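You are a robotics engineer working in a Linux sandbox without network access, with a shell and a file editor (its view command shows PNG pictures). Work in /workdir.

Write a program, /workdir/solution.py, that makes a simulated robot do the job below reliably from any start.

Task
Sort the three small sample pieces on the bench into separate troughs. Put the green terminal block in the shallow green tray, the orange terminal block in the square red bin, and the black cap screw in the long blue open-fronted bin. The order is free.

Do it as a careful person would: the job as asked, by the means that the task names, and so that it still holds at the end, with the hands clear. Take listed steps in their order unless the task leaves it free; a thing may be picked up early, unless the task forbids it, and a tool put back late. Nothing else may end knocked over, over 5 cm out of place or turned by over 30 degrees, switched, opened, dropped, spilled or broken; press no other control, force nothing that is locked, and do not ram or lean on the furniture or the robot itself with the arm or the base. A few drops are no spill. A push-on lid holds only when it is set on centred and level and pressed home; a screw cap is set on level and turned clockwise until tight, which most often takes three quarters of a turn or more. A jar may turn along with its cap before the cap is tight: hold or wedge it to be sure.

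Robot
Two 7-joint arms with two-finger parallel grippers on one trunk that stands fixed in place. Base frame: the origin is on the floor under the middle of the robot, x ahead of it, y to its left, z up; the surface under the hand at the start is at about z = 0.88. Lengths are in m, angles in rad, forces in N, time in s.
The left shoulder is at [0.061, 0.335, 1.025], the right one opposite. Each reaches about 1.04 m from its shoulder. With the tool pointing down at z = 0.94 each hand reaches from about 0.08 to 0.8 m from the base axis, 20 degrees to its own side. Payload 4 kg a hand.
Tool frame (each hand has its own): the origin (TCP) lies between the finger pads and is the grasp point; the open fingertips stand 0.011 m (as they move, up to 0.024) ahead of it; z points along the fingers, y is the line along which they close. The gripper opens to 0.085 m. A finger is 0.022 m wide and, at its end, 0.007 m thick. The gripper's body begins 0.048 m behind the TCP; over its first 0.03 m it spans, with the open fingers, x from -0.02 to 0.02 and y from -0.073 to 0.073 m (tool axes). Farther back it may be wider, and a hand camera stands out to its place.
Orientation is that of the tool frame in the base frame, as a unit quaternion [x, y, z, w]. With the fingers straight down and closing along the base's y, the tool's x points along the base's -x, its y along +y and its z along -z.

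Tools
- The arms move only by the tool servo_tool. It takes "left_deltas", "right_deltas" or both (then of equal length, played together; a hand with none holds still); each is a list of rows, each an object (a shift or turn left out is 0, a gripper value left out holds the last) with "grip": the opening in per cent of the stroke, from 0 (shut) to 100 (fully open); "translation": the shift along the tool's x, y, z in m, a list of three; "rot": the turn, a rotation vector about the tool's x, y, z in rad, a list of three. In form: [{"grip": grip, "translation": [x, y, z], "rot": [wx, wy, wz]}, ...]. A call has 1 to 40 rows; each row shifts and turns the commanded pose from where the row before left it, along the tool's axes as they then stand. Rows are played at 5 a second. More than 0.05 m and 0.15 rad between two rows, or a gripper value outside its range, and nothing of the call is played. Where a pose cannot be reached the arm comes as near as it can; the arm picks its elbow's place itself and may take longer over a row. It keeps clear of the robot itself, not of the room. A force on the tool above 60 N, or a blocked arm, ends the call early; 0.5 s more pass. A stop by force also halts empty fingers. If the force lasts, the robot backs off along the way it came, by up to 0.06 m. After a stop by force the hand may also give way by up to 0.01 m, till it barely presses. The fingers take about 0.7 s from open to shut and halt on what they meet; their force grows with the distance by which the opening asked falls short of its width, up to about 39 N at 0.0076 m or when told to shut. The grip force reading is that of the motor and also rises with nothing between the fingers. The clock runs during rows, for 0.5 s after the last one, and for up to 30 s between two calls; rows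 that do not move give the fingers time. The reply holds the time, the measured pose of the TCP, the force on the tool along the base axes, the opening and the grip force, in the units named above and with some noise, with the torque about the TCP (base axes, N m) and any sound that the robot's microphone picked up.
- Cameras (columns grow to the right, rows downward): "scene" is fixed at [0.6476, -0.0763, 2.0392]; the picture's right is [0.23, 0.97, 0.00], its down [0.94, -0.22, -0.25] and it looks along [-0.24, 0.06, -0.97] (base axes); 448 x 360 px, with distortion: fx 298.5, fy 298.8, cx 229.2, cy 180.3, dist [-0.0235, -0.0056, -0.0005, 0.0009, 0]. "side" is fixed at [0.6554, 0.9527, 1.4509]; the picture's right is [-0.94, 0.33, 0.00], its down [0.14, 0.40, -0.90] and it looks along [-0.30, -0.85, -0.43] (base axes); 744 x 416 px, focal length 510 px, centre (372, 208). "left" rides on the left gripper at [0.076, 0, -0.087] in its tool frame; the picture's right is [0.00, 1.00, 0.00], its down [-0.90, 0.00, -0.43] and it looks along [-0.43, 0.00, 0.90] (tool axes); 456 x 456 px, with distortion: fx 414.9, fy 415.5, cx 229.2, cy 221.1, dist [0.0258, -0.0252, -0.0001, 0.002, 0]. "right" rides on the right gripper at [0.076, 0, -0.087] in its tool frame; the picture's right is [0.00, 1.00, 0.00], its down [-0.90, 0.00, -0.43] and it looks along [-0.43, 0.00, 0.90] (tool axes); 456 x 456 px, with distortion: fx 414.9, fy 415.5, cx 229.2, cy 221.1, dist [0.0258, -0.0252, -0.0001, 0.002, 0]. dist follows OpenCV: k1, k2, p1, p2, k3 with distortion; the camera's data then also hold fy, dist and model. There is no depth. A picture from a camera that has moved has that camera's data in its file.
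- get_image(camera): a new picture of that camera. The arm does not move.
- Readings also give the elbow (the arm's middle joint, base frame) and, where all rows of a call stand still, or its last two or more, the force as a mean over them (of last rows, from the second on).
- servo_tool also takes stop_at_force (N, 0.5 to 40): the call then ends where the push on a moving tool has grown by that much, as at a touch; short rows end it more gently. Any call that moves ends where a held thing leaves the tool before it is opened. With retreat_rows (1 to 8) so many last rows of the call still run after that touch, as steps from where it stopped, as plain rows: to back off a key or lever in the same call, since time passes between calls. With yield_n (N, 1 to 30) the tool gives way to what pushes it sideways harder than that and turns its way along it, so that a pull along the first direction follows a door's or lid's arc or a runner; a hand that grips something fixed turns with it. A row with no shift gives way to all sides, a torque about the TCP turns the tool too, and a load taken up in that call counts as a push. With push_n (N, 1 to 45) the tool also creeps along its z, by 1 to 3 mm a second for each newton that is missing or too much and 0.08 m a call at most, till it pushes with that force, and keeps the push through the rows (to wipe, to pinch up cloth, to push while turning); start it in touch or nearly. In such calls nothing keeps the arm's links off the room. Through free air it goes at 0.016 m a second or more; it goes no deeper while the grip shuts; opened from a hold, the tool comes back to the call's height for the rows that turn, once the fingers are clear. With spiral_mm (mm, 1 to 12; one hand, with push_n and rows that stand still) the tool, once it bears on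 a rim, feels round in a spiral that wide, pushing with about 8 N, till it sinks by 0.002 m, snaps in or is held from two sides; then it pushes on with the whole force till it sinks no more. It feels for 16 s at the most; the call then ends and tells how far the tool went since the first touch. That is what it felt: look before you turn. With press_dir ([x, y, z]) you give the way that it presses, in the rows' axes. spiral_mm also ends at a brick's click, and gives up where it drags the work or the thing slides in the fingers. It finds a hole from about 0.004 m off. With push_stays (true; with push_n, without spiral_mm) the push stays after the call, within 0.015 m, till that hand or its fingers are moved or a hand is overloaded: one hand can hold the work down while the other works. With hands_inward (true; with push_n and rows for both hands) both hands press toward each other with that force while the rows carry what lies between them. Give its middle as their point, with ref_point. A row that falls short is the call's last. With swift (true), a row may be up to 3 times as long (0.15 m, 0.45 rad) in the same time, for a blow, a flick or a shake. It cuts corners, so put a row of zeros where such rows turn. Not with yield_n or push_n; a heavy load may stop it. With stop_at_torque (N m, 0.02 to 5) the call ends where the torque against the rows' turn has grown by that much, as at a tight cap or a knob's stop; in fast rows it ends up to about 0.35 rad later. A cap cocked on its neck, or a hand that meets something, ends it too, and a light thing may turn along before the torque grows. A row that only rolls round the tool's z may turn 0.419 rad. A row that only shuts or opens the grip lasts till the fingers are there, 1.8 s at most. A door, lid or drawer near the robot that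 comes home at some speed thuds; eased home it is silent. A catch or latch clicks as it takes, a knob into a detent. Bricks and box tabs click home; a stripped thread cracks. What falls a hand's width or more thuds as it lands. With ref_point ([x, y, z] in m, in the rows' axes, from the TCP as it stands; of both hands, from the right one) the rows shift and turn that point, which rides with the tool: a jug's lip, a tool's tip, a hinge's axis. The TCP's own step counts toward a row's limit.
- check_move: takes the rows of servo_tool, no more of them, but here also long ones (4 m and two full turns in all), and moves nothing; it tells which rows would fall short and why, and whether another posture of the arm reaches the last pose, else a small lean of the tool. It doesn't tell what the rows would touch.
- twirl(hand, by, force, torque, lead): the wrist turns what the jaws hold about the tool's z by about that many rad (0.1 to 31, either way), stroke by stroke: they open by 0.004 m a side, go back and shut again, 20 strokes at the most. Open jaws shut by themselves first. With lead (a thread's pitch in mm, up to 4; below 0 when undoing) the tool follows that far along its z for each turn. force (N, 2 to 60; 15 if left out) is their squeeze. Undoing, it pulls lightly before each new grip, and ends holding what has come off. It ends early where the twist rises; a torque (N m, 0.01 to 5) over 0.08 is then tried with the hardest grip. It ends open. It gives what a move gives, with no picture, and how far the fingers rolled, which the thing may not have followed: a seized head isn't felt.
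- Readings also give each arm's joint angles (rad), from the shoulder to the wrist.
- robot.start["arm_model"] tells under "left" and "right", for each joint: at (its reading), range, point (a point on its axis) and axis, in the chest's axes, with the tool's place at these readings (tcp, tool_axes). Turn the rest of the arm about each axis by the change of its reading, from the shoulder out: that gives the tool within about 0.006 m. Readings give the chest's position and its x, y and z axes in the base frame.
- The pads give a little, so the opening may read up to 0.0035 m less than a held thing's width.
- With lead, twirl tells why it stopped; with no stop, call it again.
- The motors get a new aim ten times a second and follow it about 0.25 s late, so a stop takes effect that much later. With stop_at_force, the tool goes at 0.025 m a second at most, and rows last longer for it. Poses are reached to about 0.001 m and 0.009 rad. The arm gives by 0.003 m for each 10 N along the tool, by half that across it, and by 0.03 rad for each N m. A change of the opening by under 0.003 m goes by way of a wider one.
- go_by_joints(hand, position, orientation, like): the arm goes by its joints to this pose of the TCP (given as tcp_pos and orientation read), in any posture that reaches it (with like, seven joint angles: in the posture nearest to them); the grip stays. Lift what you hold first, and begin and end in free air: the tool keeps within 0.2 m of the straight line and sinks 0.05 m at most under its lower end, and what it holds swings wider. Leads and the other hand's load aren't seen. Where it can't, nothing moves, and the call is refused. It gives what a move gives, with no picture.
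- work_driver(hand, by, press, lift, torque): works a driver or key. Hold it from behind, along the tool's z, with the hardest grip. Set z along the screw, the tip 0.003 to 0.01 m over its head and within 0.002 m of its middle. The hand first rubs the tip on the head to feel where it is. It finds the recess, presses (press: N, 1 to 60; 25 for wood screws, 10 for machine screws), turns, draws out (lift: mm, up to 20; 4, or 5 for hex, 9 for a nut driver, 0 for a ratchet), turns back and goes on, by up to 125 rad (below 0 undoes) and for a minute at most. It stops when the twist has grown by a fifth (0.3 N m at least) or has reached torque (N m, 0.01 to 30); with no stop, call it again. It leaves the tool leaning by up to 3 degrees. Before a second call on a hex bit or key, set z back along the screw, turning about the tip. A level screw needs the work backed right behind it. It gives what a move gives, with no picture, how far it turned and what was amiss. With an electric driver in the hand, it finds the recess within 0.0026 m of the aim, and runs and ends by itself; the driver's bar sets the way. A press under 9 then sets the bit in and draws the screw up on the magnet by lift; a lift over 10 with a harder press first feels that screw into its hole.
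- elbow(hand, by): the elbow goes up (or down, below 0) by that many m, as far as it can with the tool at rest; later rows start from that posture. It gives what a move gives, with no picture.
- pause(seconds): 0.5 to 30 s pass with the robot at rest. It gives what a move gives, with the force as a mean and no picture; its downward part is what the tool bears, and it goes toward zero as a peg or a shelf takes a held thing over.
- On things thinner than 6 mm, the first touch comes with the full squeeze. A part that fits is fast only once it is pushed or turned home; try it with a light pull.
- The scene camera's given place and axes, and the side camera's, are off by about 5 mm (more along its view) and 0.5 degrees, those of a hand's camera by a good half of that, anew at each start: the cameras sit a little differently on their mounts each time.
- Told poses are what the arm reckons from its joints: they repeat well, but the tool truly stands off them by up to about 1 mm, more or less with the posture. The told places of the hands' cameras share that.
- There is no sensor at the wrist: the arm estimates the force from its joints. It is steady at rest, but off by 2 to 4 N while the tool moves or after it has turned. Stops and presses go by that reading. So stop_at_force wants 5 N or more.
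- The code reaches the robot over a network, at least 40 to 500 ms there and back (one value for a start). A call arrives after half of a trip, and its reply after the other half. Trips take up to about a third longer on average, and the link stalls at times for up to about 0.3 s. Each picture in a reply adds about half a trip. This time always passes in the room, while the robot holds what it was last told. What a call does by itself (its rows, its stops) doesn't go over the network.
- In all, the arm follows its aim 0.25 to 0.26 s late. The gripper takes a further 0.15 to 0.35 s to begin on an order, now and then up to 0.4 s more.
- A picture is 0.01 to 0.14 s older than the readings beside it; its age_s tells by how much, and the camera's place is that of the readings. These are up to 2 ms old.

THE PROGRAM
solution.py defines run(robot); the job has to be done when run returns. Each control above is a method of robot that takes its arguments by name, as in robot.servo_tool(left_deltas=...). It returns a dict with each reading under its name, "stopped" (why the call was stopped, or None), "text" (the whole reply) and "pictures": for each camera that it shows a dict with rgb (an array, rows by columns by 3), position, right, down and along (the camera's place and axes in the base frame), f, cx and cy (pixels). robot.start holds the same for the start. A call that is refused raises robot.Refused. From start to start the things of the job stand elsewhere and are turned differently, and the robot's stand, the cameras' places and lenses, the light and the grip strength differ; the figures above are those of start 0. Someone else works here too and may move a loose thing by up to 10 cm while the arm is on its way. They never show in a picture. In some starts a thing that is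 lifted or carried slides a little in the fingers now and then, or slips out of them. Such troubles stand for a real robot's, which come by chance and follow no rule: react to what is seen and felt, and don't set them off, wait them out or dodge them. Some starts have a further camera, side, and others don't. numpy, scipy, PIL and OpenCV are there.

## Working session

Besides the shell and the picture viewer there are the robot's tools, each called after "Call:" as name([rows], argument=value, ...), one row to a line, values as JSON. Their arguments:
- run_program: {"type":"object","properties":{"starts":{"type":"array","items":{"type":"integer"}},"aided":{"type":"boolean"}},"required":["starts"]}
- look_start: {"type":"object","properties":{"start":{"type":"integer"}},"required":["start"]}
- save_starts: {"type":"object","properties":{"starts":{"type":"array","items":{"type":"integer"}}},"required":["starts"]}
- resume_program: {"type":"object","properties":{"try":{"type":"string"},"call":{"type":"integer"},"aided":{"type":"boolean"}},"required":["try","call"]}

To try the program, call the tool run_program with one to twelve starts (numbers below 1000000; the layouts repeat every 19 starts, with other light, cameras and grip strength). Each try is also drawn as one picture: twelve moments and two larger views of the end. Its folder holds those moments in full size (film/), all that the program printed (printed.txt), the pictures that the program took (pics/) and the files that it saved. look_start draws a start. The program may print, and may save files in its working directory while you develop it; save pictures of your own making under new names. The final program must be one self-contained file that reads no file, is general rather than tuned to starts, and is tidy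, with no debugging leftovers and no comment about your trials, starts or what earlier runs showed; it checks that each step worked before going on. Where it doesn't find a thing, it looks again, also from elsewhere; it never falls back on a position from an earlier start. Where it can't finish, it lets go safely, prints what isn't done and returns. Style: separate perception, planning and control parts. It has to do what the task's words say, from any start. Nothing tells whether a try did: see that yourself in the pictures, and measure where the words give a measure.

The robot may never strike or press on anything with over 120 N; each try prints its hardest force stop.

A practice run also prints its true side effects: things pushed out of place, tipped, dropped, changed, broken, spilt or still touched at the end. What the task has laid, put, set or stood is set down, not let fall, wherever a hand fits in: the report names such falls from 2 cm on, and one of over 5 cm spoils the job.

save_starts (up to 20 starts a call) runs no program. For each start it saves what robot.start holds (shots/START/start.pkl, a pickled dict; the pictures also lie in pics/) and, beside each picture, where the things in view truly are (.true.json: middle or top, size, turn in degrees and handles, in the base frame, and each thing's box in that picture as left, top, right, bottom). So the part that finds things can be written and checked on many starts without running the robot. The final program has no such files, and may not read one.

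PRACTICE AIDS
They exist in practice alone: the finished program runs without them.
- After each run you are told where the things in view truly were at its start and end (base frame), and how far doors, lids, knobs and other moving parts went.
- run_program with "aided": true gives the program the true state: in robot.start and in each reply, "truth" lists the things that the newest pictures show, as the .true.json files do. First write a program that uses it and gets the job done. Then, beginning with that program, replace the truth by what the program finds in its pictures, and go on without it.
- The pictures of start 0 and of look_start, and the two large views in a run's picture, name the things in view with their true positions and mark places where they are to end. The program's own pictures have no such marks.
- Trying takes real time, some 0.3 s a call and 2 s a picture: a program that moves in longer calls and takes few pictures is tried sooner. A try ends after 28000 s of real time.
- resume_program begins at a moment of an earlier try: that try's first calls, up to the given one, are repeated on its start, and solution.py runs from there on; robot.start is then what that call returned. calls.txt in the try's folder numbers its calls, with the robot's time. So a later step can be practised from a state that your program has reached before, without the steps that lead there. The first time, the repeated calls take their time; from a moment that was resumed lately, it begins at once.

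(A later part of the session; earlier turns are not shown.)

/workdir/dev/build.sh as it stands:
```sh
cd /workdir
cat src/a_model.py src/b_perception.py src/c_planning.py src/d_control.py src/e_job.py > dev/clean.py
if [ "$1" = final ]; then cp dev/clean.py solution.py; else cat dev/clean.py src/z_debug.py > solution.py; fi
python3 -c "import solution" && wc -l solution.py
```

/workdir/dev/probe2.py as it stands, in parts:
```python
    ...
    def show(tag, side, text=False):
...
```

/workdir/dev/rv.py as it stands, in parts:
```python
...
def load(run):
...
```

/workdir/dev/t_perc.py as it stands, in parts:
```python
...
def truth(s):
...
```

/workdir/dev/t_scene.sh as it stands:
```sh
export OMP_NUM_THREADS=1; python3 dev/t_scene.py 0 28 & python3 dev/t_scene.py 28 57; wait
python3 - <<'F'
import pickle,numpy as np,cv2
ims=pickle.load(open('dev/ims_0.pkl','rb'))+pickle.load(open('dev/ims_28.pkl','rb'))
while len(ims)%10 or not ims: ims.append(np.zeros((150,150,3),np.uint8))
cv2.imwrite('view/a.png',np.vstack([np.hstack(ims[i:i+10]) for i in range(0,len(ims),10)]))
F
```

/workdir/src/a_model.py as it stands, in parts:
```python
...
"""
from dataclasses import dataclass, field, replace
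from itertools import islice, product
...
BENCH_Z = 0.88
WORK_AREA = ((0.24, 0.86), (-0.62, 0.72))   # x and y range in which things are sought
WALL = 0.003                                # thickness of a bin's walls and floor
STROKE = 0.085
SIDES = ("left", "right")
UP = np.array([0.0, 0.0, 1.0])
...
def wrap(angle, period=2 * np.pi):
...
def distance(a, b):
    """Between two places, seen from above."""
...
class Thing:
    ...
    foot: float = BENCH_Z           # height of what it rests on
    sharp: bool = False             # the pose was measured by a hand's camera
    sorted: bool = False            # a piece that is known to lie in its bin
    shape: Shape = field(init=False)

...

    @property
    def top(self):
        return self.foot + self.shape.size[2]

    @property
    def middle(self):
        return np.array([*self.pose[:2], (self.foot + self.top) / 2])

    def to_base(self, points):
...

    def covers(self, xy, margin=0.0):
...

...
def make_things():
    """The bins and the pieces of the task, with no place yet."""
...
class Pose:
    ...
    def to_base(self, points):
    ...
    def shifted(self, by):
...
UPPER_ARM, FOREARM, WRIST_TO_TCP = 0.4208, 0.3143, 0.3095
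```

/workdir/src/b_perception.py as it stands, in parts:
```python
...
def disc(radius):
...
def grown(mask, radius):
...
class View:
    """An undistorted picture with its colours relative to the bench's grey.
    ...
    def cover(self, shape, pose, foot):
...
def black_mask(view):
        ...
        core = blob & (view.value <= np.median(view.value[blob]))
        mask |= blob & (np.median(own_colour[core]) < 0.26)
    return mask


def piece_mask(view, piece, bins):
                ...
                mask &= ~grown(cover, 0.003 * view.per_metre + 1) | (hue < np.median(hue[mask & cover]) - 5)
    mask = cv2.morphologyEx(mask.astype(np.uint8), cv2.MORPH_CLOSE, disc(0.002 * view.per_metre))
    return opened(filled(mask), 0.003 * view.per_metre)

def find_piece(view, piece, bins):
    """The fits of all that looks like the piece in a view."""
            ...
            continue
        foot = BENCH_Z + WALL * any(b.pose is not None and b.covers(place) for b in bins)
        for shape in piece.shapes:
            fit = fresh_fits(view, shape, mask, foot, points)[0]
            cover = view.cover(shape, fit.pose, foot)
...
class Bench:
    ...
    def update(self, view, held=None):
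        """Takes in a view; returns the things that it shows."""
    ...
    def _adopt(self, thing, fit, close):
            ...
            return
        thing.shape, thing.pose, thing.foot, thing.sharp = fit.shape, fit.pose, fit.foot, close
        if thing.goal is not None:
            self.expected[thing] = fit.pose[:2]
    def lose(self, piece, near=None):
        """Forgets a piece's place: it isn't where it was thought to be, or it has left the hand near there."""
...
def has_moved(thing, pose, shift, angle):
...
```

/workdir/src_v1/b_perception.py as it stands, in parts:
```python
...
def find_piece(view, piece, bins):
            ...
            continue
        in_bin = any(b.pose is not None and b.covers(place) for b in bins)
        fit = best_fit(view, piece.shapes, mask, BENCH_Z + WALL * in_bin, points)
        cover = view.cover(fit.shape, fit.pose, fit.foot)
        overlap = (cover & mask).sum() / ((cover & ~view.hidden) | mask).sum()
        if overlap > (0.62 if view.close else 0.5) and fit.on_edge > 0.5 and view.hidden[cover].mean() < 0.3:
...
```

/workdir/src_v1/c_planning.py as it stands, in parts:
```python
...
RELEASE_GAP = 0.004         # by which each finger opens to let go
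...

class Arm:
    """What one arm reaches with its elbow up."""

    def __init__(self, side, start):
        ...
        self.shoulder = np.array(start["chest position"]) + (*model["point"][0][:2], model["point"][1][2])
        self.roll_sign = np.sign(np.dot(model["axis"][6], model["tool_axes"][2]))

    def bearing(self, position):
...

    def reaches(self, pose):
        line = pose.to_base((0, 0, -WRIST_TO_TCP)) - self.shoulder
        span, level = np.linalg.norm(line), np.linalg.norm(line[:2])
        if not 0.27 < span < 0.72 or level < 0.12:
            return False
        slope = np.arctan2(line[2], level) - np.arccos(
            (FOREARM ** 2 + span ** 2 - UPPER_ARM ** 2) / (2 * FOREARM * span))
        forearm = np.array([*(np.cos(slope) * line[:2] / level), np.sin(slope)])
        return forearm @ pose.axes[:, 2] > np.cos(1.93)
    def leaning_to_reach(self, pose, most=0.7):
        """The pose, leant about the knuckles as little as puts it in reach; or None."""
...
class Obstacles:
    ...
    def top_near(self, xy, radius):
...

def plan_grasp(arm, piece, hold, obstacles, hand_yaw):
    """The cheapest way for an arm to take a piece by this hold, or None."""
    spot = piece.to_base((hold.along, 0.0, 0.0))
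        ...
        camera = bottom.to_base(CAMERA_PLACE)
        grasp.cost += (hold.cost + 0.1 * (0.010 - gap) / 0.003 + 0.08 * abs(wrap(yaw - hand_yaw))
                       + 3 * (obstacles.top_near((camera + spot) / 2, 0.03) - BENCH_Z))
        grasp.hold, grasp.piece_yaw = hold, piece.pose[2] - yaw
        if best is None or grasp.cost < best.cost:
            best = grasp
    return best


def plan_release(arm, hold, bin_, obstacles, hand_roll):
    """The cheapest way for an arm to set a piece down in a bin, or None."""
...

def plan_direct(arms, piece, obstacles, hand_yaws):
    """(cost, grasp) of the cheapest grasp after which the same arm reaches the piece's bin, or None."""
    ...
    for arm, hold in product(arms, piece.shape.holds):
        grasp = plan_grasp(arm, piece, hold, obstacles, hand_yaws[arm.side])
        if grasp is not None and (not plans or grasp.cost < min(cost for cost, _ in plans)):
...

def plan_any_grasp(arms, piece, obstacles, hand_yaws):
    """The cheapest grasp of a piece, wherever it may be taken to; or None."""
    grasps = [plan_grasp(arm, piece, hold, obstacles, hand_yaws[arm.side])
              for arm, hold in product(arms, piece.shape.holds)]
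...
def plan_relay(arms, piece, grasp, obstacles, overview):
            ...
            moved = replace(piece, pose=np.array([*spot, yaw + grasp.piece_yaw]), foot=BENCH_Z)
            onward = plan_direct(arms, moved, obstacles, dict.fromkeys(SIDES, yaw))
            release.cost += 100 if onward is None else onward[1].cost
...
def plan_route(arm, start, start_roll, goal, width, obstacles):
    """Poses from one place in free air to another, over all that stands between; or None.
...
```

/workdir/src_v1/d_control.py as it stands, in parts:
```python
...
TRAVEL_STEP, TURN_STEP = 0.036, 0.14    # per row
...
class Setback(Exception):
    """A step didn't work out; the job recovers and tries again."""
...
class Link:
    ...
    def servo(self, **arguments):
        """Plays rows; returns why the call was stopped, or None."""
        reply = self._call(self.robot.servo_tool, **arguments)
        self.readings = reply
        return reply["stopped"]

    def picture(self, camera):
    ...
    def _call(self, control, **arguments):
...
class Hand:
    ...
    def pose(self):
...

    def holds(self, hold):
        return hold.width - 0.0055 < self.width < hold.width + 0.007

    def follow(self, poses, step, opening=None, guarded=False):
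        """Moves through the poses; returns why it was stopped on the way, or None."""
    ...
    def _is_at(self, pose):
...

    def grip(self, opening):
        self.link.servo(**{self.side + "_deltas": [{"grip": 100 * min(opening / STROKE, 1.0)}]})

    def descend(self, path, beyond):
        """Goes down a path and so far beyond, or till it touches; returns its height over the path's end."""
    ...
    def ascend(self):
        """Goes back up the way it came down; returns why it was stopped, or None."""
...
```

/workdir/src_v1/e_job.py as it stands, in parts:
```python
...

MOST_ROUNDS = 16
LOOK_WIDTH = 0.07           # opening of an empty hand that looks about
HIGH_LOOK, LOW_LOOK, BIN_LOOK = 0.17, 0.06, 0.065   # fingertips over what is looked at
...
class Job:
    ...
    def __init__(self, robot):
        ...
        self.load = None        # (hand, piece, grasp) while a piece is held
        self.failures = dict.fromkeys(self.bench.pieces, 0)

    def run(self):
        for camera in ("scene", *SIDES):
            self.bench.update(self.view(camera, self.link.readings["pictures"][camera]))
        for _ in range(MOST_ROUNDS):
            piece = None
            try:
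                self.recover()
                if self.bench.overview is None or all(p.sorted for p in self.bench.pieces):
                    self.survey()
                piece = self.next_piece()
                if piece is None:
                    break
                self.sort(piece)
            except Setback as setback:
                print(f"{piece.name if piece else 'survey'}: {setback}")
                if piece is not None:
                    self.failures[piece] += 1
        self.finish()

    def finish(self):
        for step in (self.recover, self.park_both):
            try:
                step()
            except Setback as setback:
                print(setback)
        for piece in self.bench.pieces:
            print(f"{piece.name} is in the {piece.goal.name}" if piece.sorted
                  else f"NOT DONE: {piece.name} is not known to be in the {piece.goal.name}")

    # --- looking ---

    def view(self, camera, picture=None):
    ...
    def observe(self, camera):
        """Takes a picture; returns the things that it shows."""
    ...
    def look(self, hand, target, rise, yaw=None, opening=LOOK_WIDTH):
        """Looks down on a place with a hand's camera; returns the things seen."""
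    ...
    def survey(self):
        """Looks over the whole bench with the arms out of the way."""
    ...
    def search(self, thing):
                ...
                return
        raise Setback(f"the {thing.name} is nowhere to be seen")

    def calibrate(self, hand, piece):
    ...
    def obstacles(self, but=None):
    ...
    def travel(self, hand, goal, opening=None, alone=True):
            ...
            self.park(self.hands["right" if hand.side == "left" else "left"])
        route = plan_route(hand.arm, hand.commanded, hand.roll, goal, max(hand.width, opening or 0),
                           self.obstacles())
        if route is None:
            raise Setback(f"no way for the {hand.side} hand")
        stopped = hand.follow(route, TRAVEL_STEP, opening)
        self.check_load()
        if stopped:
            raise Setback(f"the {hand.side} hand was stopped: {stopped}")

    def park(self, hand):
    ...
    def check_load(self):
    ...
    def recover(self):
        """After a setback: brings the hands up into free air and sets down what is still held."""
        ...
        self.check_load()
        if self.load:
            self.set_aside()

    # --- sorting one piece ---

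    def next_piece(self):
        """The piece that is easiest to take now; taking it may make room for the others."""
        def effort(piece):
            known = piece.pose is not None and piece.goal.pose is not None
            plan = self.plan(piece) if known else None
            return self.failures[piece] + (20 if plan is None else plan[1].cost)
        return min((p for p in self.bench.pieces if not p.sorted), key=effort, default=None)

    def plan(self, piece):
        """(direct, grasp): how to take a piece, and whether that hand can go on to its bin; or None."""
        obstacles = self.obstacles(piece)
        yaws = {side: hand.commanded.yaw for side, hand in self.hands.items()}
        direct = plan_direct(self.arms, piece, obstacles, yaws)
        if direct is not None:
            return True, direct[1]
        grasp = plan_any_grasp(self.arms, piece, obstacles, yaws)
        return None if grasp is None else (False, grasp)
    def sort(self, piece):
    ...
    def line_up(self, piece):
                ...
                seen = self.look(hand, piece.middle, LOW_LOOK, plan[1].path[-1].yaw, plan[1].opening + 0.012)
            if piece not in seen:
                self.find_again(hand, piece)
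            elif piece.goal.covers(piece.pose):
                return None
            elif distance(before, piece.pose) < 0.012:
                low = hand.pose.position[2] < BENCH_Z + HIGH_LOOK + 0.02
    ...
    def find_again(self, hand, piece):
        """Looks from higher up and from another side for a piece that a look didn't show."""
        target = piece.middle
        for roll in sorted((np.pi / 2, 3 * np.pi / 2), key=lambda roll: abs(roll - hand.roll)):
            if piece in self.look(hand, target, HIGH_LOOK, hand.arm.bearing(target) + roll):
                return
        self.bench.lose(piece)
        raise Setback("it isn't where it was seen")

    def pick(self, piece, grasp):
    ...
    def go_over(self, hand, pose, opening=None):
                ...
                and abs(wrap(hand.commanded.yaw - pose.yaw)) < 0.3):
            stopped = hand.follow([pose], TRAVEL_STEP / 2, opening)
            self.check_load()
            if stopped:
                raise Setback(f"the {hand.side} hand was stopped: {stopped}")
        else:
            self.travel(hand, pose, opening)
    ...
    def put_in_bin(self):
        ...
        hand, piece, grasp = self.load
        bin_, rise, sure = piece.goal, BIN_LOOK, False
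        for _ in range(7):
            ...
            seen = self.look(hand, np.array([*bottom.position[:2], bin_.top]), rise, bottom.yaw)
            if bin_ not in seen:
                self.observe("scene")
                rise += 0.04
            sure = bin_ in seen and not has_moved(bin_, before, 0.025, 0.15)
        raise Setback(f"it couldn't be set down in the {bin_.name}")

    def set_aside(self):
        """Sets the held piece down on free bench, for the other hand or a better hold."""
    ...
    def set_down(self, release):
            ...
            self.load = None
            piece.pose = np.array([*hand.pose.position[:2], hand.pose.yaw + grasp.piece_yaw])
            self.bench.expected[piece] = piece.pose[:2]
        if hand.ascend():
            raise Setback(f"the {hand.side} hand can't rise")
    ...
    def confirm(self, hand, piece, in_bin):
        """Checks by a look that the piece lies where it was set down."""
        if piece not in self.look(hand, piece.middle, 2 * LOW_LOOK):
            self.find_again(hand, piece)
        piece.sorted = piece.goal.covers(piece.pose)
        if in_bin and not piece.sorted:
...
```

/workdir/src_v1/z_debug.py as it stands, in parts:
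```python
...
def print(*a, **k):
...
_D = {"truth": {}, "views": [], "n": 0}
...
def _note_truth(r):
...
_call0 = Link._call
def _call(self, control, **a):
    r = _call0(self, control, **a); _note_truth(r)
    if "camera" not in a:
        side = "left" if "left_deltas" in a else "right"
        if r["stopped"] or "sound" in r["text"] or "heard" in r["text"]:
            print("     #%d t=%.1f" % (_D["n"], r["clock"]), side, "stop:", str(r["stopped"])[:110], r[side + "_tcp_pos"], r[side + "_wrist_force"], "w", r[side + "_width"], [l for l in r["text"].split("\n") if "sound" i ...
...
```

```bash
cd /workdir && cat dev/t_perc.py | head -40; cat > dev/t_dark.py <<'F'
import sys; sys.path.insert(0,'dev')
from t_perc import *
np.set_printoptions(precision=2,suppress=True,linewidth=200)
for s in range(int(sys.argv[1]),int(sys.argv[2])):
    d=pickle.load(open(f'shots/{s}/start.pkl','rb')); T=truth(s); bins,pieces=make_things()
    v=View('scene',d['pictures']['scene'],d,np.zeros(3),np.float32([170]*3))
    for b in bins:
        b.pose=T[b.name]
    p=pieces[2]; t=T[p.name]
    for f in find_piece(v,p,bins):
        c=v.cover(f.shape,f.pose,f.foot); ring=grown(c,4)&~grown(c,2)
        print(s,'TRUE ' if distance(f.pose,t)<.03 else 'false',f.pose[:2],'min %.2f med %.2f ring %.2f bench %.2f cost %.2f sat %.2f'%(v.value[c].min(),np.median(v.value[c]),np.median(v.value[ring]),v.bench[ring].mean(),f.cost,np.median(v.saturation[c])))
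F
sh dev/build.sh final; export OMP_NUM_THREADS=1; (python3 dev/t_dark.py 0 28 > /tmp/a.txt & python3 dev/t_dark.py 28 57 > /tmp/b.txt; wait); cat /tmp/a.txt /tmp/b.txt | sort -k2,2 -s
```

```text
import sys,pickle,json,time,numpy as np,cv2
exec(open('src/a_model.py').read()+open('src/b_perception.py').read())
def truth(s):
    T=json.load(open(f'shots/{s}/pics/000_scene.true.json'))['things']; out={}
    for t in T:
        n={'green pass tray':'green tray','red reject bin':'red bin','screw bin':'blue bin','cap screw':'black cap screw'}.get(t['name'])
        if n is None: n='green terminal block' if 'green terminal block' not in out else 'orange terminal block'
        out[n]=np.array([*t['centre'][:2],np.radians(t['yaw']+(90 if n=='blue bin' else 0))])
    return out
def err(f,T): return np.r_[(f.pose[:2]-T[:2])*1000,np.degrees(wrap(f.pose[2]-T[2],f.shape.period))]
if __name__=='__main__':
  np.set_printoptions(precision=1,suppress=True,linewidth=200)
  log=[]
  for s in range(int(sys.argv[1]),int(sys.argv[2])):
    d=pickle.load(open(f'shots/{s}/start.pkl','rb')); T=truth(s); bins,pieces=make_things()
    for cam in('scene','left','right'):
        t0=time.time(); v=View(cam,d['pictures'][cam],d,np.zeros(3),np.float32([170]*3))
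        for b in bins:
            f=find_bin(v,b,bins)
            if f:
                log.append((s,cam,b.name,err(f,T[b.name]),f.cost,f.on_edge,f.spread))
                if cam=='scene': b.pose=f.pose
            elif cam=='scene': print('MISS',s,b.name)
        for p in pieces:
            fs=find_piece(v,p,bins)
            if cam=='scene' and not any(np.hypot(*err(f,T[p.name])[:2])<30 for f in fs): print('miss',s,p.name,'hidden',v.hidden[v.cover(p.shape,T[p.name],.88)].mean().round(2))
            for f in fs: log.append((s,cam,p.name,err(f,T[p.name]),f.cost,f.on_edge,f.spread,f.shape is UPENDED_BLOCK))
        t=time.time()-t0
  print('time',t); pickle.dump(log,open(f'dev/log_{sys.argv[1]}.pkl','wb'))
1368 solution.py
0 TRUE  [0.35 0.17] min 0.30 med 0.57 ring 0.97 bench 0.73 cost 0.18 sat 0.03
1 TRUE  [0.5  0.07] min 0.20 med 0.49 ring 0.89 bench 1.00 cost 0.06 sat 0.07
2 TRUE  [ 0.4  -0.11] min 0.11 med 0.46 ring 0.92 bench 0.89 cost 0.10 sat 0.03
3 TRUE  [ 0.38 -0.04] min 0.22 med 0.53 ring 1.01 bench 0.89 cost 0.10 sat 0.01
4 TRUE  [0.37 0.21] min 0.28 med 0.62 ring 1.04 bench 1.00 cost 0.06 sat 0.04
5 TRUE  [ 0.35 -0.05] min 0.17 med 0.38 ring 0.96 bench 1.00 cost 0.12 sat 0.03
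6 TRUE  [ 0.38 -0.03] min 0.18 med 0.42 ring 0.94 bench 1.00 cost 0.07 sat 0.04
7 TRUE  [ 0.41 -0.1 ] min 0.19 med 0.56 ring 0.94 bench 1.00 cost 0.08 sat 0.03
8 TRUE  [ 0.56 -0.2 ] min 0.12 med 0.34 ring 0.72 bench 1.00 cost 0.07 sat 0.05
9 TRUE  [ 0.39 -0.2 ] min 0.22 med 0.50 ring 0.87 bench 1.00 cost 0.08 sat 0.04
10 TRUE  [0.34 0.02] min 0.16 med 0.45 ring 0.96 bench 1.00 cost 0.11 sat 0.02
11 TRUE  [ 0.55 -0.09] min 0.22 med 0.49 ring 0.92 bench 1.00 cost 0.21 sat 0.01
12 TRUE  [0.35 0.25] min 0.30 med 0.64 ring 1.04 bench 1.00 cost 0.07 sat 0.01
13 TRUE  [0.51 0.09] min 0.23 med 0.38 ring 0.79 bench 1.00 cost 0.12 sat 0.04
14 TRUE  [0.43 0.13] min 0.19 med 0.55 ring 1.03 bench 1.00 cost 0.11 sat 0.06
15 TRUE  [0.36 0.23] min 0.13 med 0.40 ring 0.97 bench 1.00 cost 0.32 sat 0.06
16 TRUE  [ 0.48 -0.11] min 0.22 med 0.56 ring 0.93 bench 1.00 cost 0.09 sat 0.02
17 TRUE  [0.51 0.1 ] min 0.16 med 0.38 ring 0.96 bench 1.00 cost 0.10 sat 0.12
18 TRUE  [0.4  0.17] min 0.27 med 0.63 ring 1.01 bench 1.00 cost 0.09 sat 0.02
19 TRUE  [0.34 0.18] min 0.12 med 0.37 ring 0.89 bench 0.71 cost 0.09 sat 0.03
20 TRUE  [0.5  0.07] min 0.17 med 0.41 ring 0.90 bench 1.00 cost 0.12 sat 0.03
21 TRUE  [ 0.39 -0.11] min 0.15 med 0.42 ring 0.91 bench 0.88 cost 0.09 sat 0.02
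22 TRUE  [ 0.39 -0.04] min 0.14 med 0.47 ring 1.03 bench 1.00 cost 0.10 sat 0.05
23 TRUE  [0.36 0.21] min 0.21 med 0.42 ring 1.00 bench 1.00 cost 0.12 sat 0.03
24 TRUE  [ 0.34 -0.06] min 0.22 med 0.53 ring 0.98 bench 0.99 cost 0.09 sat 0.02
25 TRUE  [ 0.38 -0.02] min 0.19 med 0.53 ring 0.95 bench 1.00 cost 0.06 sat 0.02
26 TRUE  [ 0.4  -0.11] min 0.13 med 0.39 ring 0.99 bench 1.00 cost 0.13 sat 0.03
27 TRUE  [ 0.58 -0.19] min 0.08 med 0.41 ring 0.74 bench 1.00 cost 0.06 sat 0.05
28 TRUE  [ 0.39 -0.2 ] min 0.22 med 0.48 ring 0.87 bench 1.00 cost 0.07 sat 0.02
29 TRUE  [0.34 0.03] min 0.18 med 0.52 ring 1.01 bench 1.00 cost 0.13 sat 0.01
30 TRUE  [ 0.57 -0.07] min 0.21 med 0.43 ring 1.02 bench 1.00 cost 0.13 sat 0.15
31 TRUE  [0.36 0.26] min 0.21 med 0.57 ring 0.98 bench 1.00 cost 0.11 sat 0.01
32 TRUE  [0.5  0.07] min 0.17 med 0.39 ring 0.72 bench 1.00 cost 0.07 sat 0.02
33 TRUE  [0.43 0.14] min 0.24 med 0.53 ring 0.97 bench 1.00 cost 0.25 sat 0.02
34 TRUE  [0.38 0.22] min 0.18 med 0.47 ring 0.98 bench 1.00 cost 0.33 sat 0.05
35 TRUE  [ 0.47 -0.12] min 0.25 med 0.62 ring 1.00 bench 1.00 cost 0.13 sat 0.04
36 TRUE  [0.49 0.11] min 0.24 med 0.50 ring 0.92 bench 1.00 cost 0.09 sat 0.03
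37 TRUE  [0.4  0.16] min 0.22 med 0.55 ring 1.02 bench 1.00 cost 0.10 sat 0.05
38 TRUE  [0.33 0.18] min 0.11 med 0.43 ring 0.85 bench 0.75 cost 0.07 sat 0.02
39 TRUE  [0.49 0.06] min 0.20 med 0.43 ring 0.88 bench 1.00 cost 0.08 sat 0.08
40 TRUE  [ 0.4  -0.11] min 0.31 med 0.59 ring 0.92 bench 0.86 cost 0.07 sat 0.03
41 TRUE  [ 0.39 -0.03] min 0.21 med 0.58 ring 1.00 bench 1.00 cost 0.10 sat 0.02
42 TRUE  [0.38 0.22] min 0.24 med 0.54 ring 1.01 bench 1.00 cost 0.09 sat 0.03
43 TRUE  [ 0.35 -0.04] min 0.18 med 0.45 ring 0.99 bench 0.92 cost 0.11 sat 0.02
44 TRUE  [ 0.37 -0.03] min 0.27 med 0.51 ring 0.94 bench 1.00 cost 0.10 sat 0.05
45 TRUE  [ 0.39 -0.09] min 0.14 med 0.44 ring 0.91 bench 1.00 cost 0.09 sat 0.08
46 TRUE  [ 0.56 -0.19] min 0.13 med 0.40 ring 0.71 bench 1.00 cost 0.14 sat 0.06
47 TRUE  [ 0.38 -0.2 ] min 0.34 med 0.55 ring 0.87 bench 0.94 cost 0.07 sat 0.04
48 TRUE  [0.34 0.03] min 0.12 med 0.30 ring 0.95 bench 1.00 cost 0.13 sat 0.04
49 TRUE  [ 0.56 -0.09] min 0.13 med 0.39 ring 0.91 bench 1.00 cost 0.06 sat 0.04
50 TRUE  [0.36 0.28] min 0.22 med 0.55 ring 1.11 bench 0.88 cost 0.04 sat 0.05
51 TRUE  [0.5  0.08] min 0.15 med 0.40 ring 0.72 bench 1.00 cost 0.08 sat 0.03
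52 TRUE  [0.43 0.14] min 0.24 med 0.51 ring 0.98 bench 1.00 cost 0.08 sat 0.02
53 TRUE  [0.37 0.25] min 0.10 med 0.53 ring 0.98 bench 1.00 cost 0.16 sat 0.02
54 TRUE  [ 0.48 -0.12] min 0.29 med 0.55 ring 0.91 bench 1.00 cost 0.12 sat 0.01
55 TRUE  [0.5  0.11] min 0.27 med 0.63 ring 0.99 bench 1.00 cost 0.07 sat 0.02
56 TRUE  [0.41 0.17] min 0.19 med 0.54 ring 1.02 bench 1.00 cost 0.10 sat 0.04
1 false [ 0.69 -0.36] min 0.17 med 0.21 ring 0.45 bench 0.63 cost 0.26 sat 0.07
2 false [0.84 0.7 ] min 0.15 med 0.40 ring 1.27 bench 1.00 cost 0.89 sat 0.02
3 false [0.79 0.71] min 0.20 med 0.48 ring 1.31 bench 1.00 cost 0.67 sat 0.04
4 false [0.3  0.05] min 0.21 med 0.26 ring 0.43 bench 0.66 cost 1.41 sat 0.01
6 false [0.75 0.67] min 0.38 med 0.74 ring 1.29 bench 1.00 cost 0.39 sat 0.02
7 false [ 0.78 -0.14] min 0.37 med 0.39 ring 0.56 bench 0.64 cost 0.68 sat 0.04
12 false [0.75 0.63] min 0.39 med 0.69 ring 1.23 bench 1.00 cost 0.15 sat 0.03
12 false [0.82 0.63] min 0.58 med 0.87 ring 1.25 bench 1.00 cost 0.11 sat 0.02
14 false [0.82 0.66] min 0.30 med 0.51 ring 1.30 bench 1.00 cost 0.78 sat 0.04
15 false [ 0.43 -0.16] min 0.45 med 0.53 ring 0.75 bench 0.48 cost 0.55 sat 0.06
16 false [0.78 0.48] min 0.39 med 0.44 ring 0.62 bench 1.00 cost 0.10 sat 0.04
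16 false [0.78 0.59] min 0.44 med 0.80 ring 1.25 bench 1.00 cost 0.22 sat 0.02
22 false [0.74 0.45] min 0.44 med 0.62 ring 0.89 bench 1.00 cost 1.17 sat 0.04
29 false [0.7 0.6] min 0.42 med 0.63 ring 1.11 bench 1.00 cost 1.21 sat 0.04
29 false [0.77 0.6 ] min 0.49 med 0.65 ring 1.24 bench 1.00 cost 0.14 sat 0.02
29 false [0.78 0.51] min 0.39 med 0.48 ring 0.64 bench 0.11 cost 0.10 sat 0.27
30 false [0.53 0.12] min 0.43 med 0.47 ring 0.71 bench 0.54 cost 0.14 sat 0.13
31 false [ 0.42 -0.23] min 0.33 med 0.50 ring 0.67 bench 0.48 cost 0.06 sat 0.28
33 false [0.85 0.57] min 0.29 med 0.50 ring 1.15 bench 1.00 cost 0.10 sat 0.02
36 false [0.75 0.64] min 0.27 med 0.58 ring 1.32 bench 1.00 cost 0.66 sat 0.05
38 false [0.75 0.69] min 0.22 med 0.49 ring 1.25 bench 1.00 cost 0.87 sat 0.02
40 false [0.85 0.65] min 0.32 med 0.39 ring 1.25 bench 1.00 cost 0.79 sat 0.03
43 false [0.3  0.22] min 0.21 med 0.30 ring 0.47 bench 0.94 cost 0.88 sat 0.07
44 false [0.7  0.65] min 0.54 med 0.89 ring 1.31 bench 1.00 cost 0.17 sat 0.04
45 false [0.76 0.71] min 0.33 med 0.62 ring 1.18 bench 1.00 cost 0.60 sat 0.05
50 false [0.84 0.69] min 0.55 med 0.95 ring 1.44 bench 1.00 cost 0.22 sat 0.02
50 false [0.77 0.69] min 0.40 med 0.60 ring 1.44 bench 1.00 cost 0.10 sat 0.05
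55 false [0.75 0.7 ] min 0.54 med 0.79 ring 1.20 bench 1.00 cost 0.28 sat 0.02
56 false [ 0.81 -0.  ] min 0.48 med 0.56 ring 0.79 bench 0.95 cost 0.25 sat 0.04
```

```bash
cd /workdir && python3 - <<'F'
p='src/b_perception.py'; s=open(p).read()
s=s.replace("""        mask |= blob & (np.median(own_colour[core]) < 0.26)
""","""        if np.median(own_colour[core]) < 0.26 and view.value[blob].min() < 0.42 * np.median(bright[blob]):
            mask |= blob
""")
s=s.replace("cv2.MORPH_CLOSE, disc(0.002 * view.per_metre))","cv2.MORPH_CLOSE, disc(0.0015 * view.per_metre + 1.3))")
open(p,'w').write(s)
F
sh dev/t_scene.sh
```

```text
2 false black cap screw [0.84 0.7 ]
3 false black cap screw [0.79 0.71]
6 false black cap screw [0.75 0.67]
12 false black cap screw [0.75 0.63]
14 false black cap screw [0.82 0.66]
29 false black cap screw [0.7 0.6]
33 false black cap screw [0.85 0.57]
36 false black cap screw [0.75 0.64]
38 false black cap screw [0.75 0.69]
40 false black cap screw [0.85 0.65]
44 false black cap screw [0.7  0.65]
45 false black cap screw [0.76 0.71]
50 OFF blue bin [ 8.45 21.03 -0.03]
50 false black cap screw [0.84 0.69]
50 false black cap screw [0.77 0.69]
```

```bash
cd /workdir && python3 - <<'F'
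def edit(p, pairs):
    s=open(p).read()
    for a,b in pairs:
        assert s.count(a)==1,(p,a,s.count(a))
        s=s.replace(a,b)
    open(p,'w').write(s)

edit('src/a_model.py',[
("""    sharp: bool = False             # the pose was measured by a hand's camera
""","""    sharp: bool = False             # the pose was measured by a hand's camera
    spread: float = np.inf          # how far off the latest view may have left its place
"""),
("""WALL = 0.003   ""","""REACH = 0.8                                 # of the hands, from the base axis
WALL = 0.003   """),
])
edit('src/b_perception.py',[
("""        foot = BENCH_Z + WALL * any(b.pose is not None and b.covers(place) for b in bins)
        for shape in piece.shapes:
""","""        in_bin = any(b.pose is not None and b.covers(place) for b in bins)
        foot = BENCH_Z + WALL * in_bin
        for shape in piece.shapes if in_bin or np.hypot(*place[:2]) < REACH else ():
"""),
("""        thing.shape, thing.pose, thing.foot, thing.sharp = fit.shape, fit.pose, fit.foot, close
""","""        thing.shape, thing.pose, thing.foot = fit.shape, fit.pose, fit.foot
        thing.spread, thing.sharp = fit.spread, close
"""),
])
edit('src/c_planning.py',[
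("""        self.roll_sign = np.sign(np.dot(model["axis"][6], model["tool_axes"][2]))
""","""        self.bearing_sign = np.sign(model["axis"][0][2])
        self.roll_sign = np.sign(np.dot(model["axis"][6], model["tool_axes"][2]))
"""),
("""    def reaches(self, pose):
        line = pose.to_base((0, 0, -WRIST_TO_TCP)) - self.shoulder
""","""    def upright_posture(self, pose, roll):
        \"\"\"About the joint angles that reach a pose with the whole arm in one vertical plane.\"\"\"
        line = pose.to_base((0, 0, -WRIST_TO_TCP)) - self.shoulder
        span = np.linalg.norm(line)
        bend = np.pi - angle_between_sides(UPPER_ARM, FOREARM, span)
        lift = np.arccos(line[2] / span) - angle_between_sides(UPPER_ARM, span, FOREARM)
        return np.array([self.bearing_sign * self.bearing(pose.position), lift, 0.0, bend, 0.0,
                         np.pi - lift - bend, self.roll_sign * (np.pi - roll)])

    def reaches(self, pose):
        line = pose.to_base((0, 0, -WRIST_TO_TCP)) - self.shoulder
"""),
("""        slope = np.arctan2(line[2], level) - np.arccos(
            (FOREARM ** 2 + span ** 2 - UPPER_ARM ** 2) / (2 * FOREARM * span))
""","""        slope = np.arctan2(line[2], level) - angle_between_sides(FOREARM, span, UPPER_ARM)
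"""),
("""class Arm:
""","""def angle_between_sides(a, b, opposite):
    \"\"\"In a triangle with these three sides.\"\"\"
    return np.arccos(np.clip((a ** 2 + b ** 2 - opposite ** 2) / (2 * a * b), -1.0, 1.0))


class Arm:
"""),
("def plan_grasp(arm, piece, hold, obstacles, hand_yaw):\n    \"\"\"The cheapest way for an arm to take a piece by this hold, or None.\"\"\"",
 "def plan_grasp(arm, piece, hold, obstacles, hand_pose):\n    \"\"\"The cheapest way for an arm to take a piece by this hold, or None.\"\"\""),
("""        grasp.cost += (hold.cost + 0.1 * (0.010 - gap) / 0.003 + 0.08 * abs(wrap(yaw - hand_yaw))
                       + 3 * (obstacles.top_near((camera + spot) / 2, 0.03) - BENCH_Z))
""","""        grasp.cost += (hold.cost + 0.1 * (0.010 - gap) / 0.003 + 0.08 * abs(wrap(yaw - hand_pose.yaw))
                       + 3 * (obstacles.top_near((camera + spot) / 2, 0.03) - BENCH_Z))
"""),
("""        if best is None or grasp.cost < best.cost:
            best = grasp
    return best
""","""        if best is None or grasp.cost < best.cost:
            best = grasp
    if best is not None:
        best.cost += distance(hand_pose.position, spot)
    return best
"""),
("def plan_direct(arms, piece, obstacles, hand_yaws):","def plan_direct(arms, piece, obstacles, hand_poses):"),
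("grasp = plan_grasp(arm, piece, hold, obstacles, hand_yaws[arm.side])","grasp = plan_grasp(arm, piece, hold, obstacles, hand_poses[arm.side])"),
("def plan_any_grasp(arms, piece, obstacles, hand_yaws):","def plan_any_grasp(arms, piece, obstacles, hand_poses):"),
("grasps = [plan_grasp(arm, piece, hold, obstacles, hand_yaws[arm.side])","grasps = [plan_grasp(arm, piece, hold, obstacles, hand_poses[arm.side])"),
("dict.fromkeys(SIDES, yaw))","dict.fromkeys(SIDES, bottom))"),
])
edit('src/d_control.py',[
("""        reply = self._call(self.robot.servo_tool, **arguments)
        self.readings = reply
        return reply["stopped"]
""","""        self.readings = self._call(self.robot.servo_tool, **arguments)
        return self.readings["stopped"]

    def go_by_joints(self, **arguments):
        self.readings = self._call(self.robot.go_by_joints, **arguments)
"""),
("""    def holds(self, hold):
""","""    @property
    def twist(self):
        \"\"\"How far the upper arm is turned about itself. Rolling the tool winds it up, which costs reach.\"\"\"
        return abs(wrap(self.link.readings[self.side + "_joint angles"][2]))

    def holds(self, hold):
"""),
("""    def grip(self, opening):
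""","""    def straighten(self):
        \"\"\"Brings the arm back to its upright posture, if it can be; the tool ends where it began.\"\"\"
        pose = self.commanded
        with suppress(Setback):
            self.link.go_by_joints(hand=self.side, position=pose.position.tolist(),
                                   orientation=Rotation.from_matrix(pose.axes).as_quat().tolist(),
                                   like=self.arm.upright_posture(pose, self.roll).tolist())
        if not self._is_at(pose):
            self.commanded = self.pose

    def grip(self, opening):
"""),
])
edit('src/a_model.py',[("from dataclasses import","from contextlib import suppress\nfrom dataclasses import")])
edit('src/e_job.py',[
("MOST_ROUNDS = 16\n","MOST_ROUNDS, MOST_FAILURES = 24, 6     # in all, and with any one piece\nMOST_TWIST = 0.6\nLEG = 16                    # poses of a route that are played before the arm's twist is checked\n"),
("""        self.failures = dict.fromkeys(self.bench.pieces, 0)

    def run(self):
        for camera in ("scene", *SIDES):
            self.bench.update(self.view(camera, self.link.readings["pictures"][camera]))
        for _ in range(MOST_ROUNDS):
            piece = None
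            try:
                self.recover()
                if self.bench.overview is None or all(p.sorted for p in self.bench.pieces):
                    self.survey()
                piece = self.next_piece()
                if piece is None:
                    break
                self.sort(piece)
            except Setback as setback:
                print(f"{piece.name if piece else 'survey'}: {setback}")
                if piece is not None:
                    self.failures[piece] += 1
        self.finish()

    def finish(self):
        for step in (self.recover, self.park_both):
""","""        self.failures = dict.fromkeys(self.bench.pieces, 0)

    def run(self):
        try:
            self.sort_all()
        finally:
            self.finish()

    def sort_all(self):
        for camera in ("scene", *SIDES):
            self.bench.update(self.view(camera, self.link.readings["pictures"][camera]))
        in_doubt = True
        for _ in range(MOST_ROUNDS):
            piece = None
            try:
                self.recover()
                if in_doubt or not self.waiting():
                    self.survey()
                piece = self.next_piece()
                if piece is None:
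                    return
                self.sort(piece)
                in_doubt = False
            except Setback as setback:
                print(f"{piece.name if piece else 'between pieces'}: {setback}")
                in_doubt = True
                if piece is not None:
                    self.failures[piece] += 1

    def finish(self):
        for step in (self.recover, self.let_go, self.park_both):
"""),
("""        raise Setback(f"the {thing.name} is nowhere to be seen")
""","""        raise Setback(f"the {thing.name} is nowhere to be seen")
"""),
("""        route = plan_route(hand.arm, hand.commanded, hand.roll, goal, max(hand.width, opening or 0),
                           self.obstacles())
        if route is None:
            raise Setback(f"no way for the {hand.side} hand")
        stopped = hand.follow(route, TRAVEL_STEP, opening)
        self.check_load()
        if stopped:
            raise Setback(f"the {hand.side} hand was stopped: {stopped}")
""","""        for _ in range(12):
            self.unwind(hand)
            route = plan_route(hand.arm, hand.commanded, hand.roll, goal, max(hand.width, opening or 0),
                               self.obstacles())
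            if route is None:
                break
            last = len(route) < 1.5 * LEG
            self.move(hand, route if last else route[:LEG], TRAVEL_STEP, opening)
            if last:
                return
        raise Setback(f"no way for the {hand.side} hand")

    def move(self, hand, poses, step, opening=None):
        stopped = hand.follow(poses, step, opening)
        self.check_load()
        if stopped:
            raise Setback(f"the {hand.side} hand was stopped: {stopped}")

    def unwind(self, hand):
        \"\"\"Straightens an arm that has wound up, with its hand well above all that stands near.\"\"\"
        if hand.twist < MOST_TWIST:
            return
        pose = hand.commanded
        short = self.obstacles().top_near(pose.position, 0.15) + 0.09 - pose.position[2]
        if short > 0.005:
            high = hand.arm.leaning_to_reach(pose.shifted(short * UP))
            if high is None:
                return
            self.move(hand, [high], TRAVEL_STEP)
        hand.straighten()
        self.check_load()
"""),
("""        if self.load:
            self.set_aside()

""","""        if self.load:
            self.observe("scene")
            self.set_aside()

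    def let_go(self):
        \"\"\"Lowers what is still held onto whatever lies below, and opens there.\"\"\"
        if self.load:
            hand, _, grasp = self.load
            top = hand.commanded
            hand.descend([top, top.shifted((BENCH_Z + 0.03 - top.position[2]) * UP)], 0.012)
            hand.grip(grasp.hold.width + 2 * RELEASE_GAP)
            self.load = None
            hand.ascend()

"""),
("""    def next_piece(self):
""","""    def waiting(self):
        return [p for p in self.bench.pieces if not p.sorted and self.failures[p] < MOST_FAILURES]

    def next_piece(self):
"""),
("min((p for p in self.bench.pieces if not p.sorted), key=effort, default=None)","min(self.waiting(), key=effort, default=None)"),
("""        yaws = {side: hand.commanded.yaw for side, hand in self.hands.items()}
        direct = plan_direct(self.arms, piece, obstacles, yaws)
""","""        poses = {side: hand.commanded for side, hand in self.hands.items()}
        direct = plan_direct(self.arms, piece, obstacles, poses)
"""),
("plan_any_grasp(self.arms, piece, obstacles, yaws)","plan_any_grasp(self.arms, piece, obstacles, poses)"),
("""            if piece not in seen:
                self.find_again(hand, piece)
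            elif""","""            if piece not in seen:
                if not self.find_again(hand, piece):
                    self.bench.lose(piece)
                    raise Setback("it isn't where it was seen")
            elif"""),
("""        \"\"\"Looks from higher up and from another side for a piece that a look didn't show.\"\"\"
        target = piece.middle
        for roll in sorted((np.pi / 2, 3 * np.pi / 2), key=lambda roll: abs(roll - hand.roll)):
            if piece in self.look(hand, target, HIGH_LOOK, hand.arm.bearing(target) + roll):
                return
        self.bench.lose(piece)
        raise Setback("it isn't where it was seen")
""","""        \"\"\"Whether looks from higher up and from two sides show a piece that one look didn't.\"\"\"
        target = piece.middle
        rolls = sorted((np.pi / 2, 3 * np.pi / 2), key=lambda roll: abs(roll - hand.roll))
        return any(piece in self.look(hand, target, HIGH_LOOK, hand.arm.bearing(target) + roll) for roll in rolls)
"""),
("""            stopped = hand.follow([pose], TRAVEL_STEP / 2, opening)
            self.check_load()
            if stopped:
                raise Setback(f"the {hand.side} hand was stopped: {stopped}")
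        else:""","""            self.move(hand, [pose], TRAVEL_STEP / 2, opening)
        else:"""),
("bin_, rise, sure = piece.goal, BIN_LOOK, False","bin_, sure = piece.goal, False\n        rise = max(BIN_LOOK, BENCH_Z + HIGH_LOOK - bin_.top)"),
("""            if bin_ not in seen:
                self.observe("scene")
                rise += 0.04
            sure = bin_ in seen and not has_moved(bin_, before, 0.025, 0.15)
""","""            firm = bin_ in seen and bin_.spread < max(0.003, release.clearance / 3)
            if not firm:
                self.observe("scene")
                rise = min(rise + 0.04, BENCH_Z + 0.29 - bin_.top)
            sure = firm and not has_moved(bin_, before, 0.025, 0.15)
"""),
("""        \"\"\"Checks by a look that the piece lies where it was set down.\"\"\"
        if piece not in self.look(hand, piece.middle, 2 * LOW_LOOK):
            self.find_again(hand, piece)
""","""        \"\"\"Looks for the piece where it was set down; if no look shows it, the place of the touch stands.\"\"\"
        if piece not in self.look(hand, piece.middle, 2 * LOW_LOOK) and not self.find_again(hand, piece):
            print(f"{piece.name}: felt to be set down, but not seen there")
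"""),
("""            piece.pose = np.array([*hand.pose.position[:2], hand.pose.yaw + grasp.piece_yaw])
            self.bench.expected[piece] = piece.pose[:2]
""","""            piece.pose = np.array([*hand.pose.position[:2], hand.pose.yaw + grasp.piece_yaw])
            self.bench.expected[piece] = piece.pose[:2]
"""),
])
edit('src/z_debug.py',[
("""    if "camera" not in a:
        side = "left" if "left_deltas" in a else "right"
""","""    if "hand" in a:
        print("     #%d t=%.1f straighten" % (_D["n"], r["clock"]), a["hand"], np.round(_j0, 2), "->", np.round(r[a["hand"] + "_joint angles"], 2), r[a["hand"] + "_tcp_pos"], r["stopped"])
    elif "camera" not in a:
        side = "left" if "left_deltas" in a else "right"
"""),
("""    r = _call0(self, control, **a); _note_truth(r)
""","""    _j0 = self.readings[a["hand"] + "_joint angles"] if "hand" in a else None
    try:
        r = _call0(self, control, **a)
    except Setback as e:
        print("REFUSED", e); raise
    _note_truth(r)
"""),
])
F
sed -i 's/hand_yaws/hand_poses/' dev/t_plan.py; cat dev/t_plan.py; sh dev/build.sh
```

```text
import sys; sys.path.insert(0,'dev')
from t_perc import *
exec(open('src/c_planning.py').read())
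np.set_printoptions(precision=3,suppress=True)
for s in range(19):
    d=pickle.load(open(f'shots/{s}/start.pkl','rb')); T=truth(s); bins,pieces=make_things()
    for t in bins+pieces: t.pose=T[t.name]
    arms=[Arm(x,d) for x in SIDES]; out=[]; t0=time.time()
    for p in pieces:
        ob=Obstacles([t for t in bins+pieces if t is not p]); y=dict.fromkeys(SIDES,0.)
        pl=plan_direct(arms,p,ob,y)
        if pl:
            g=pl[1]; r=plan_release(g.arm,g.hold,p.goal,ob,3.)
            out.append(f"{p.name[:2]} {g.arm.side[0]} w{g.hold.width*1e3:.0f}/{g.opening*1e3:.0f} c{min(g.clearance,.099)*1e3:.0f} l{np.linalg.norm(g.path[-1].lean):.2f} ${g.cost:.1f} > c{r.clearance*1e3:.0f} l{np.linalg.norm(r.path[-1].lean):.2f} ${r.cost:.1f}")
        else:
            g=plan_any_grasp(arms,p,ob,y)
            r=g and plan_relay(arms,p,g,ob,View('scene',d['pictures']['scene'],d,np.zeros(3),None))
            out.append(f"{p.name[:2]} RELAY {g and (g.arm.side,g.hold.width,round(g.clearance,3))} {r and r.path[-1].position}")
    print(s,' | '.join(out),'%.1fs'%(time.time()-t0))
1520 solution.py
```

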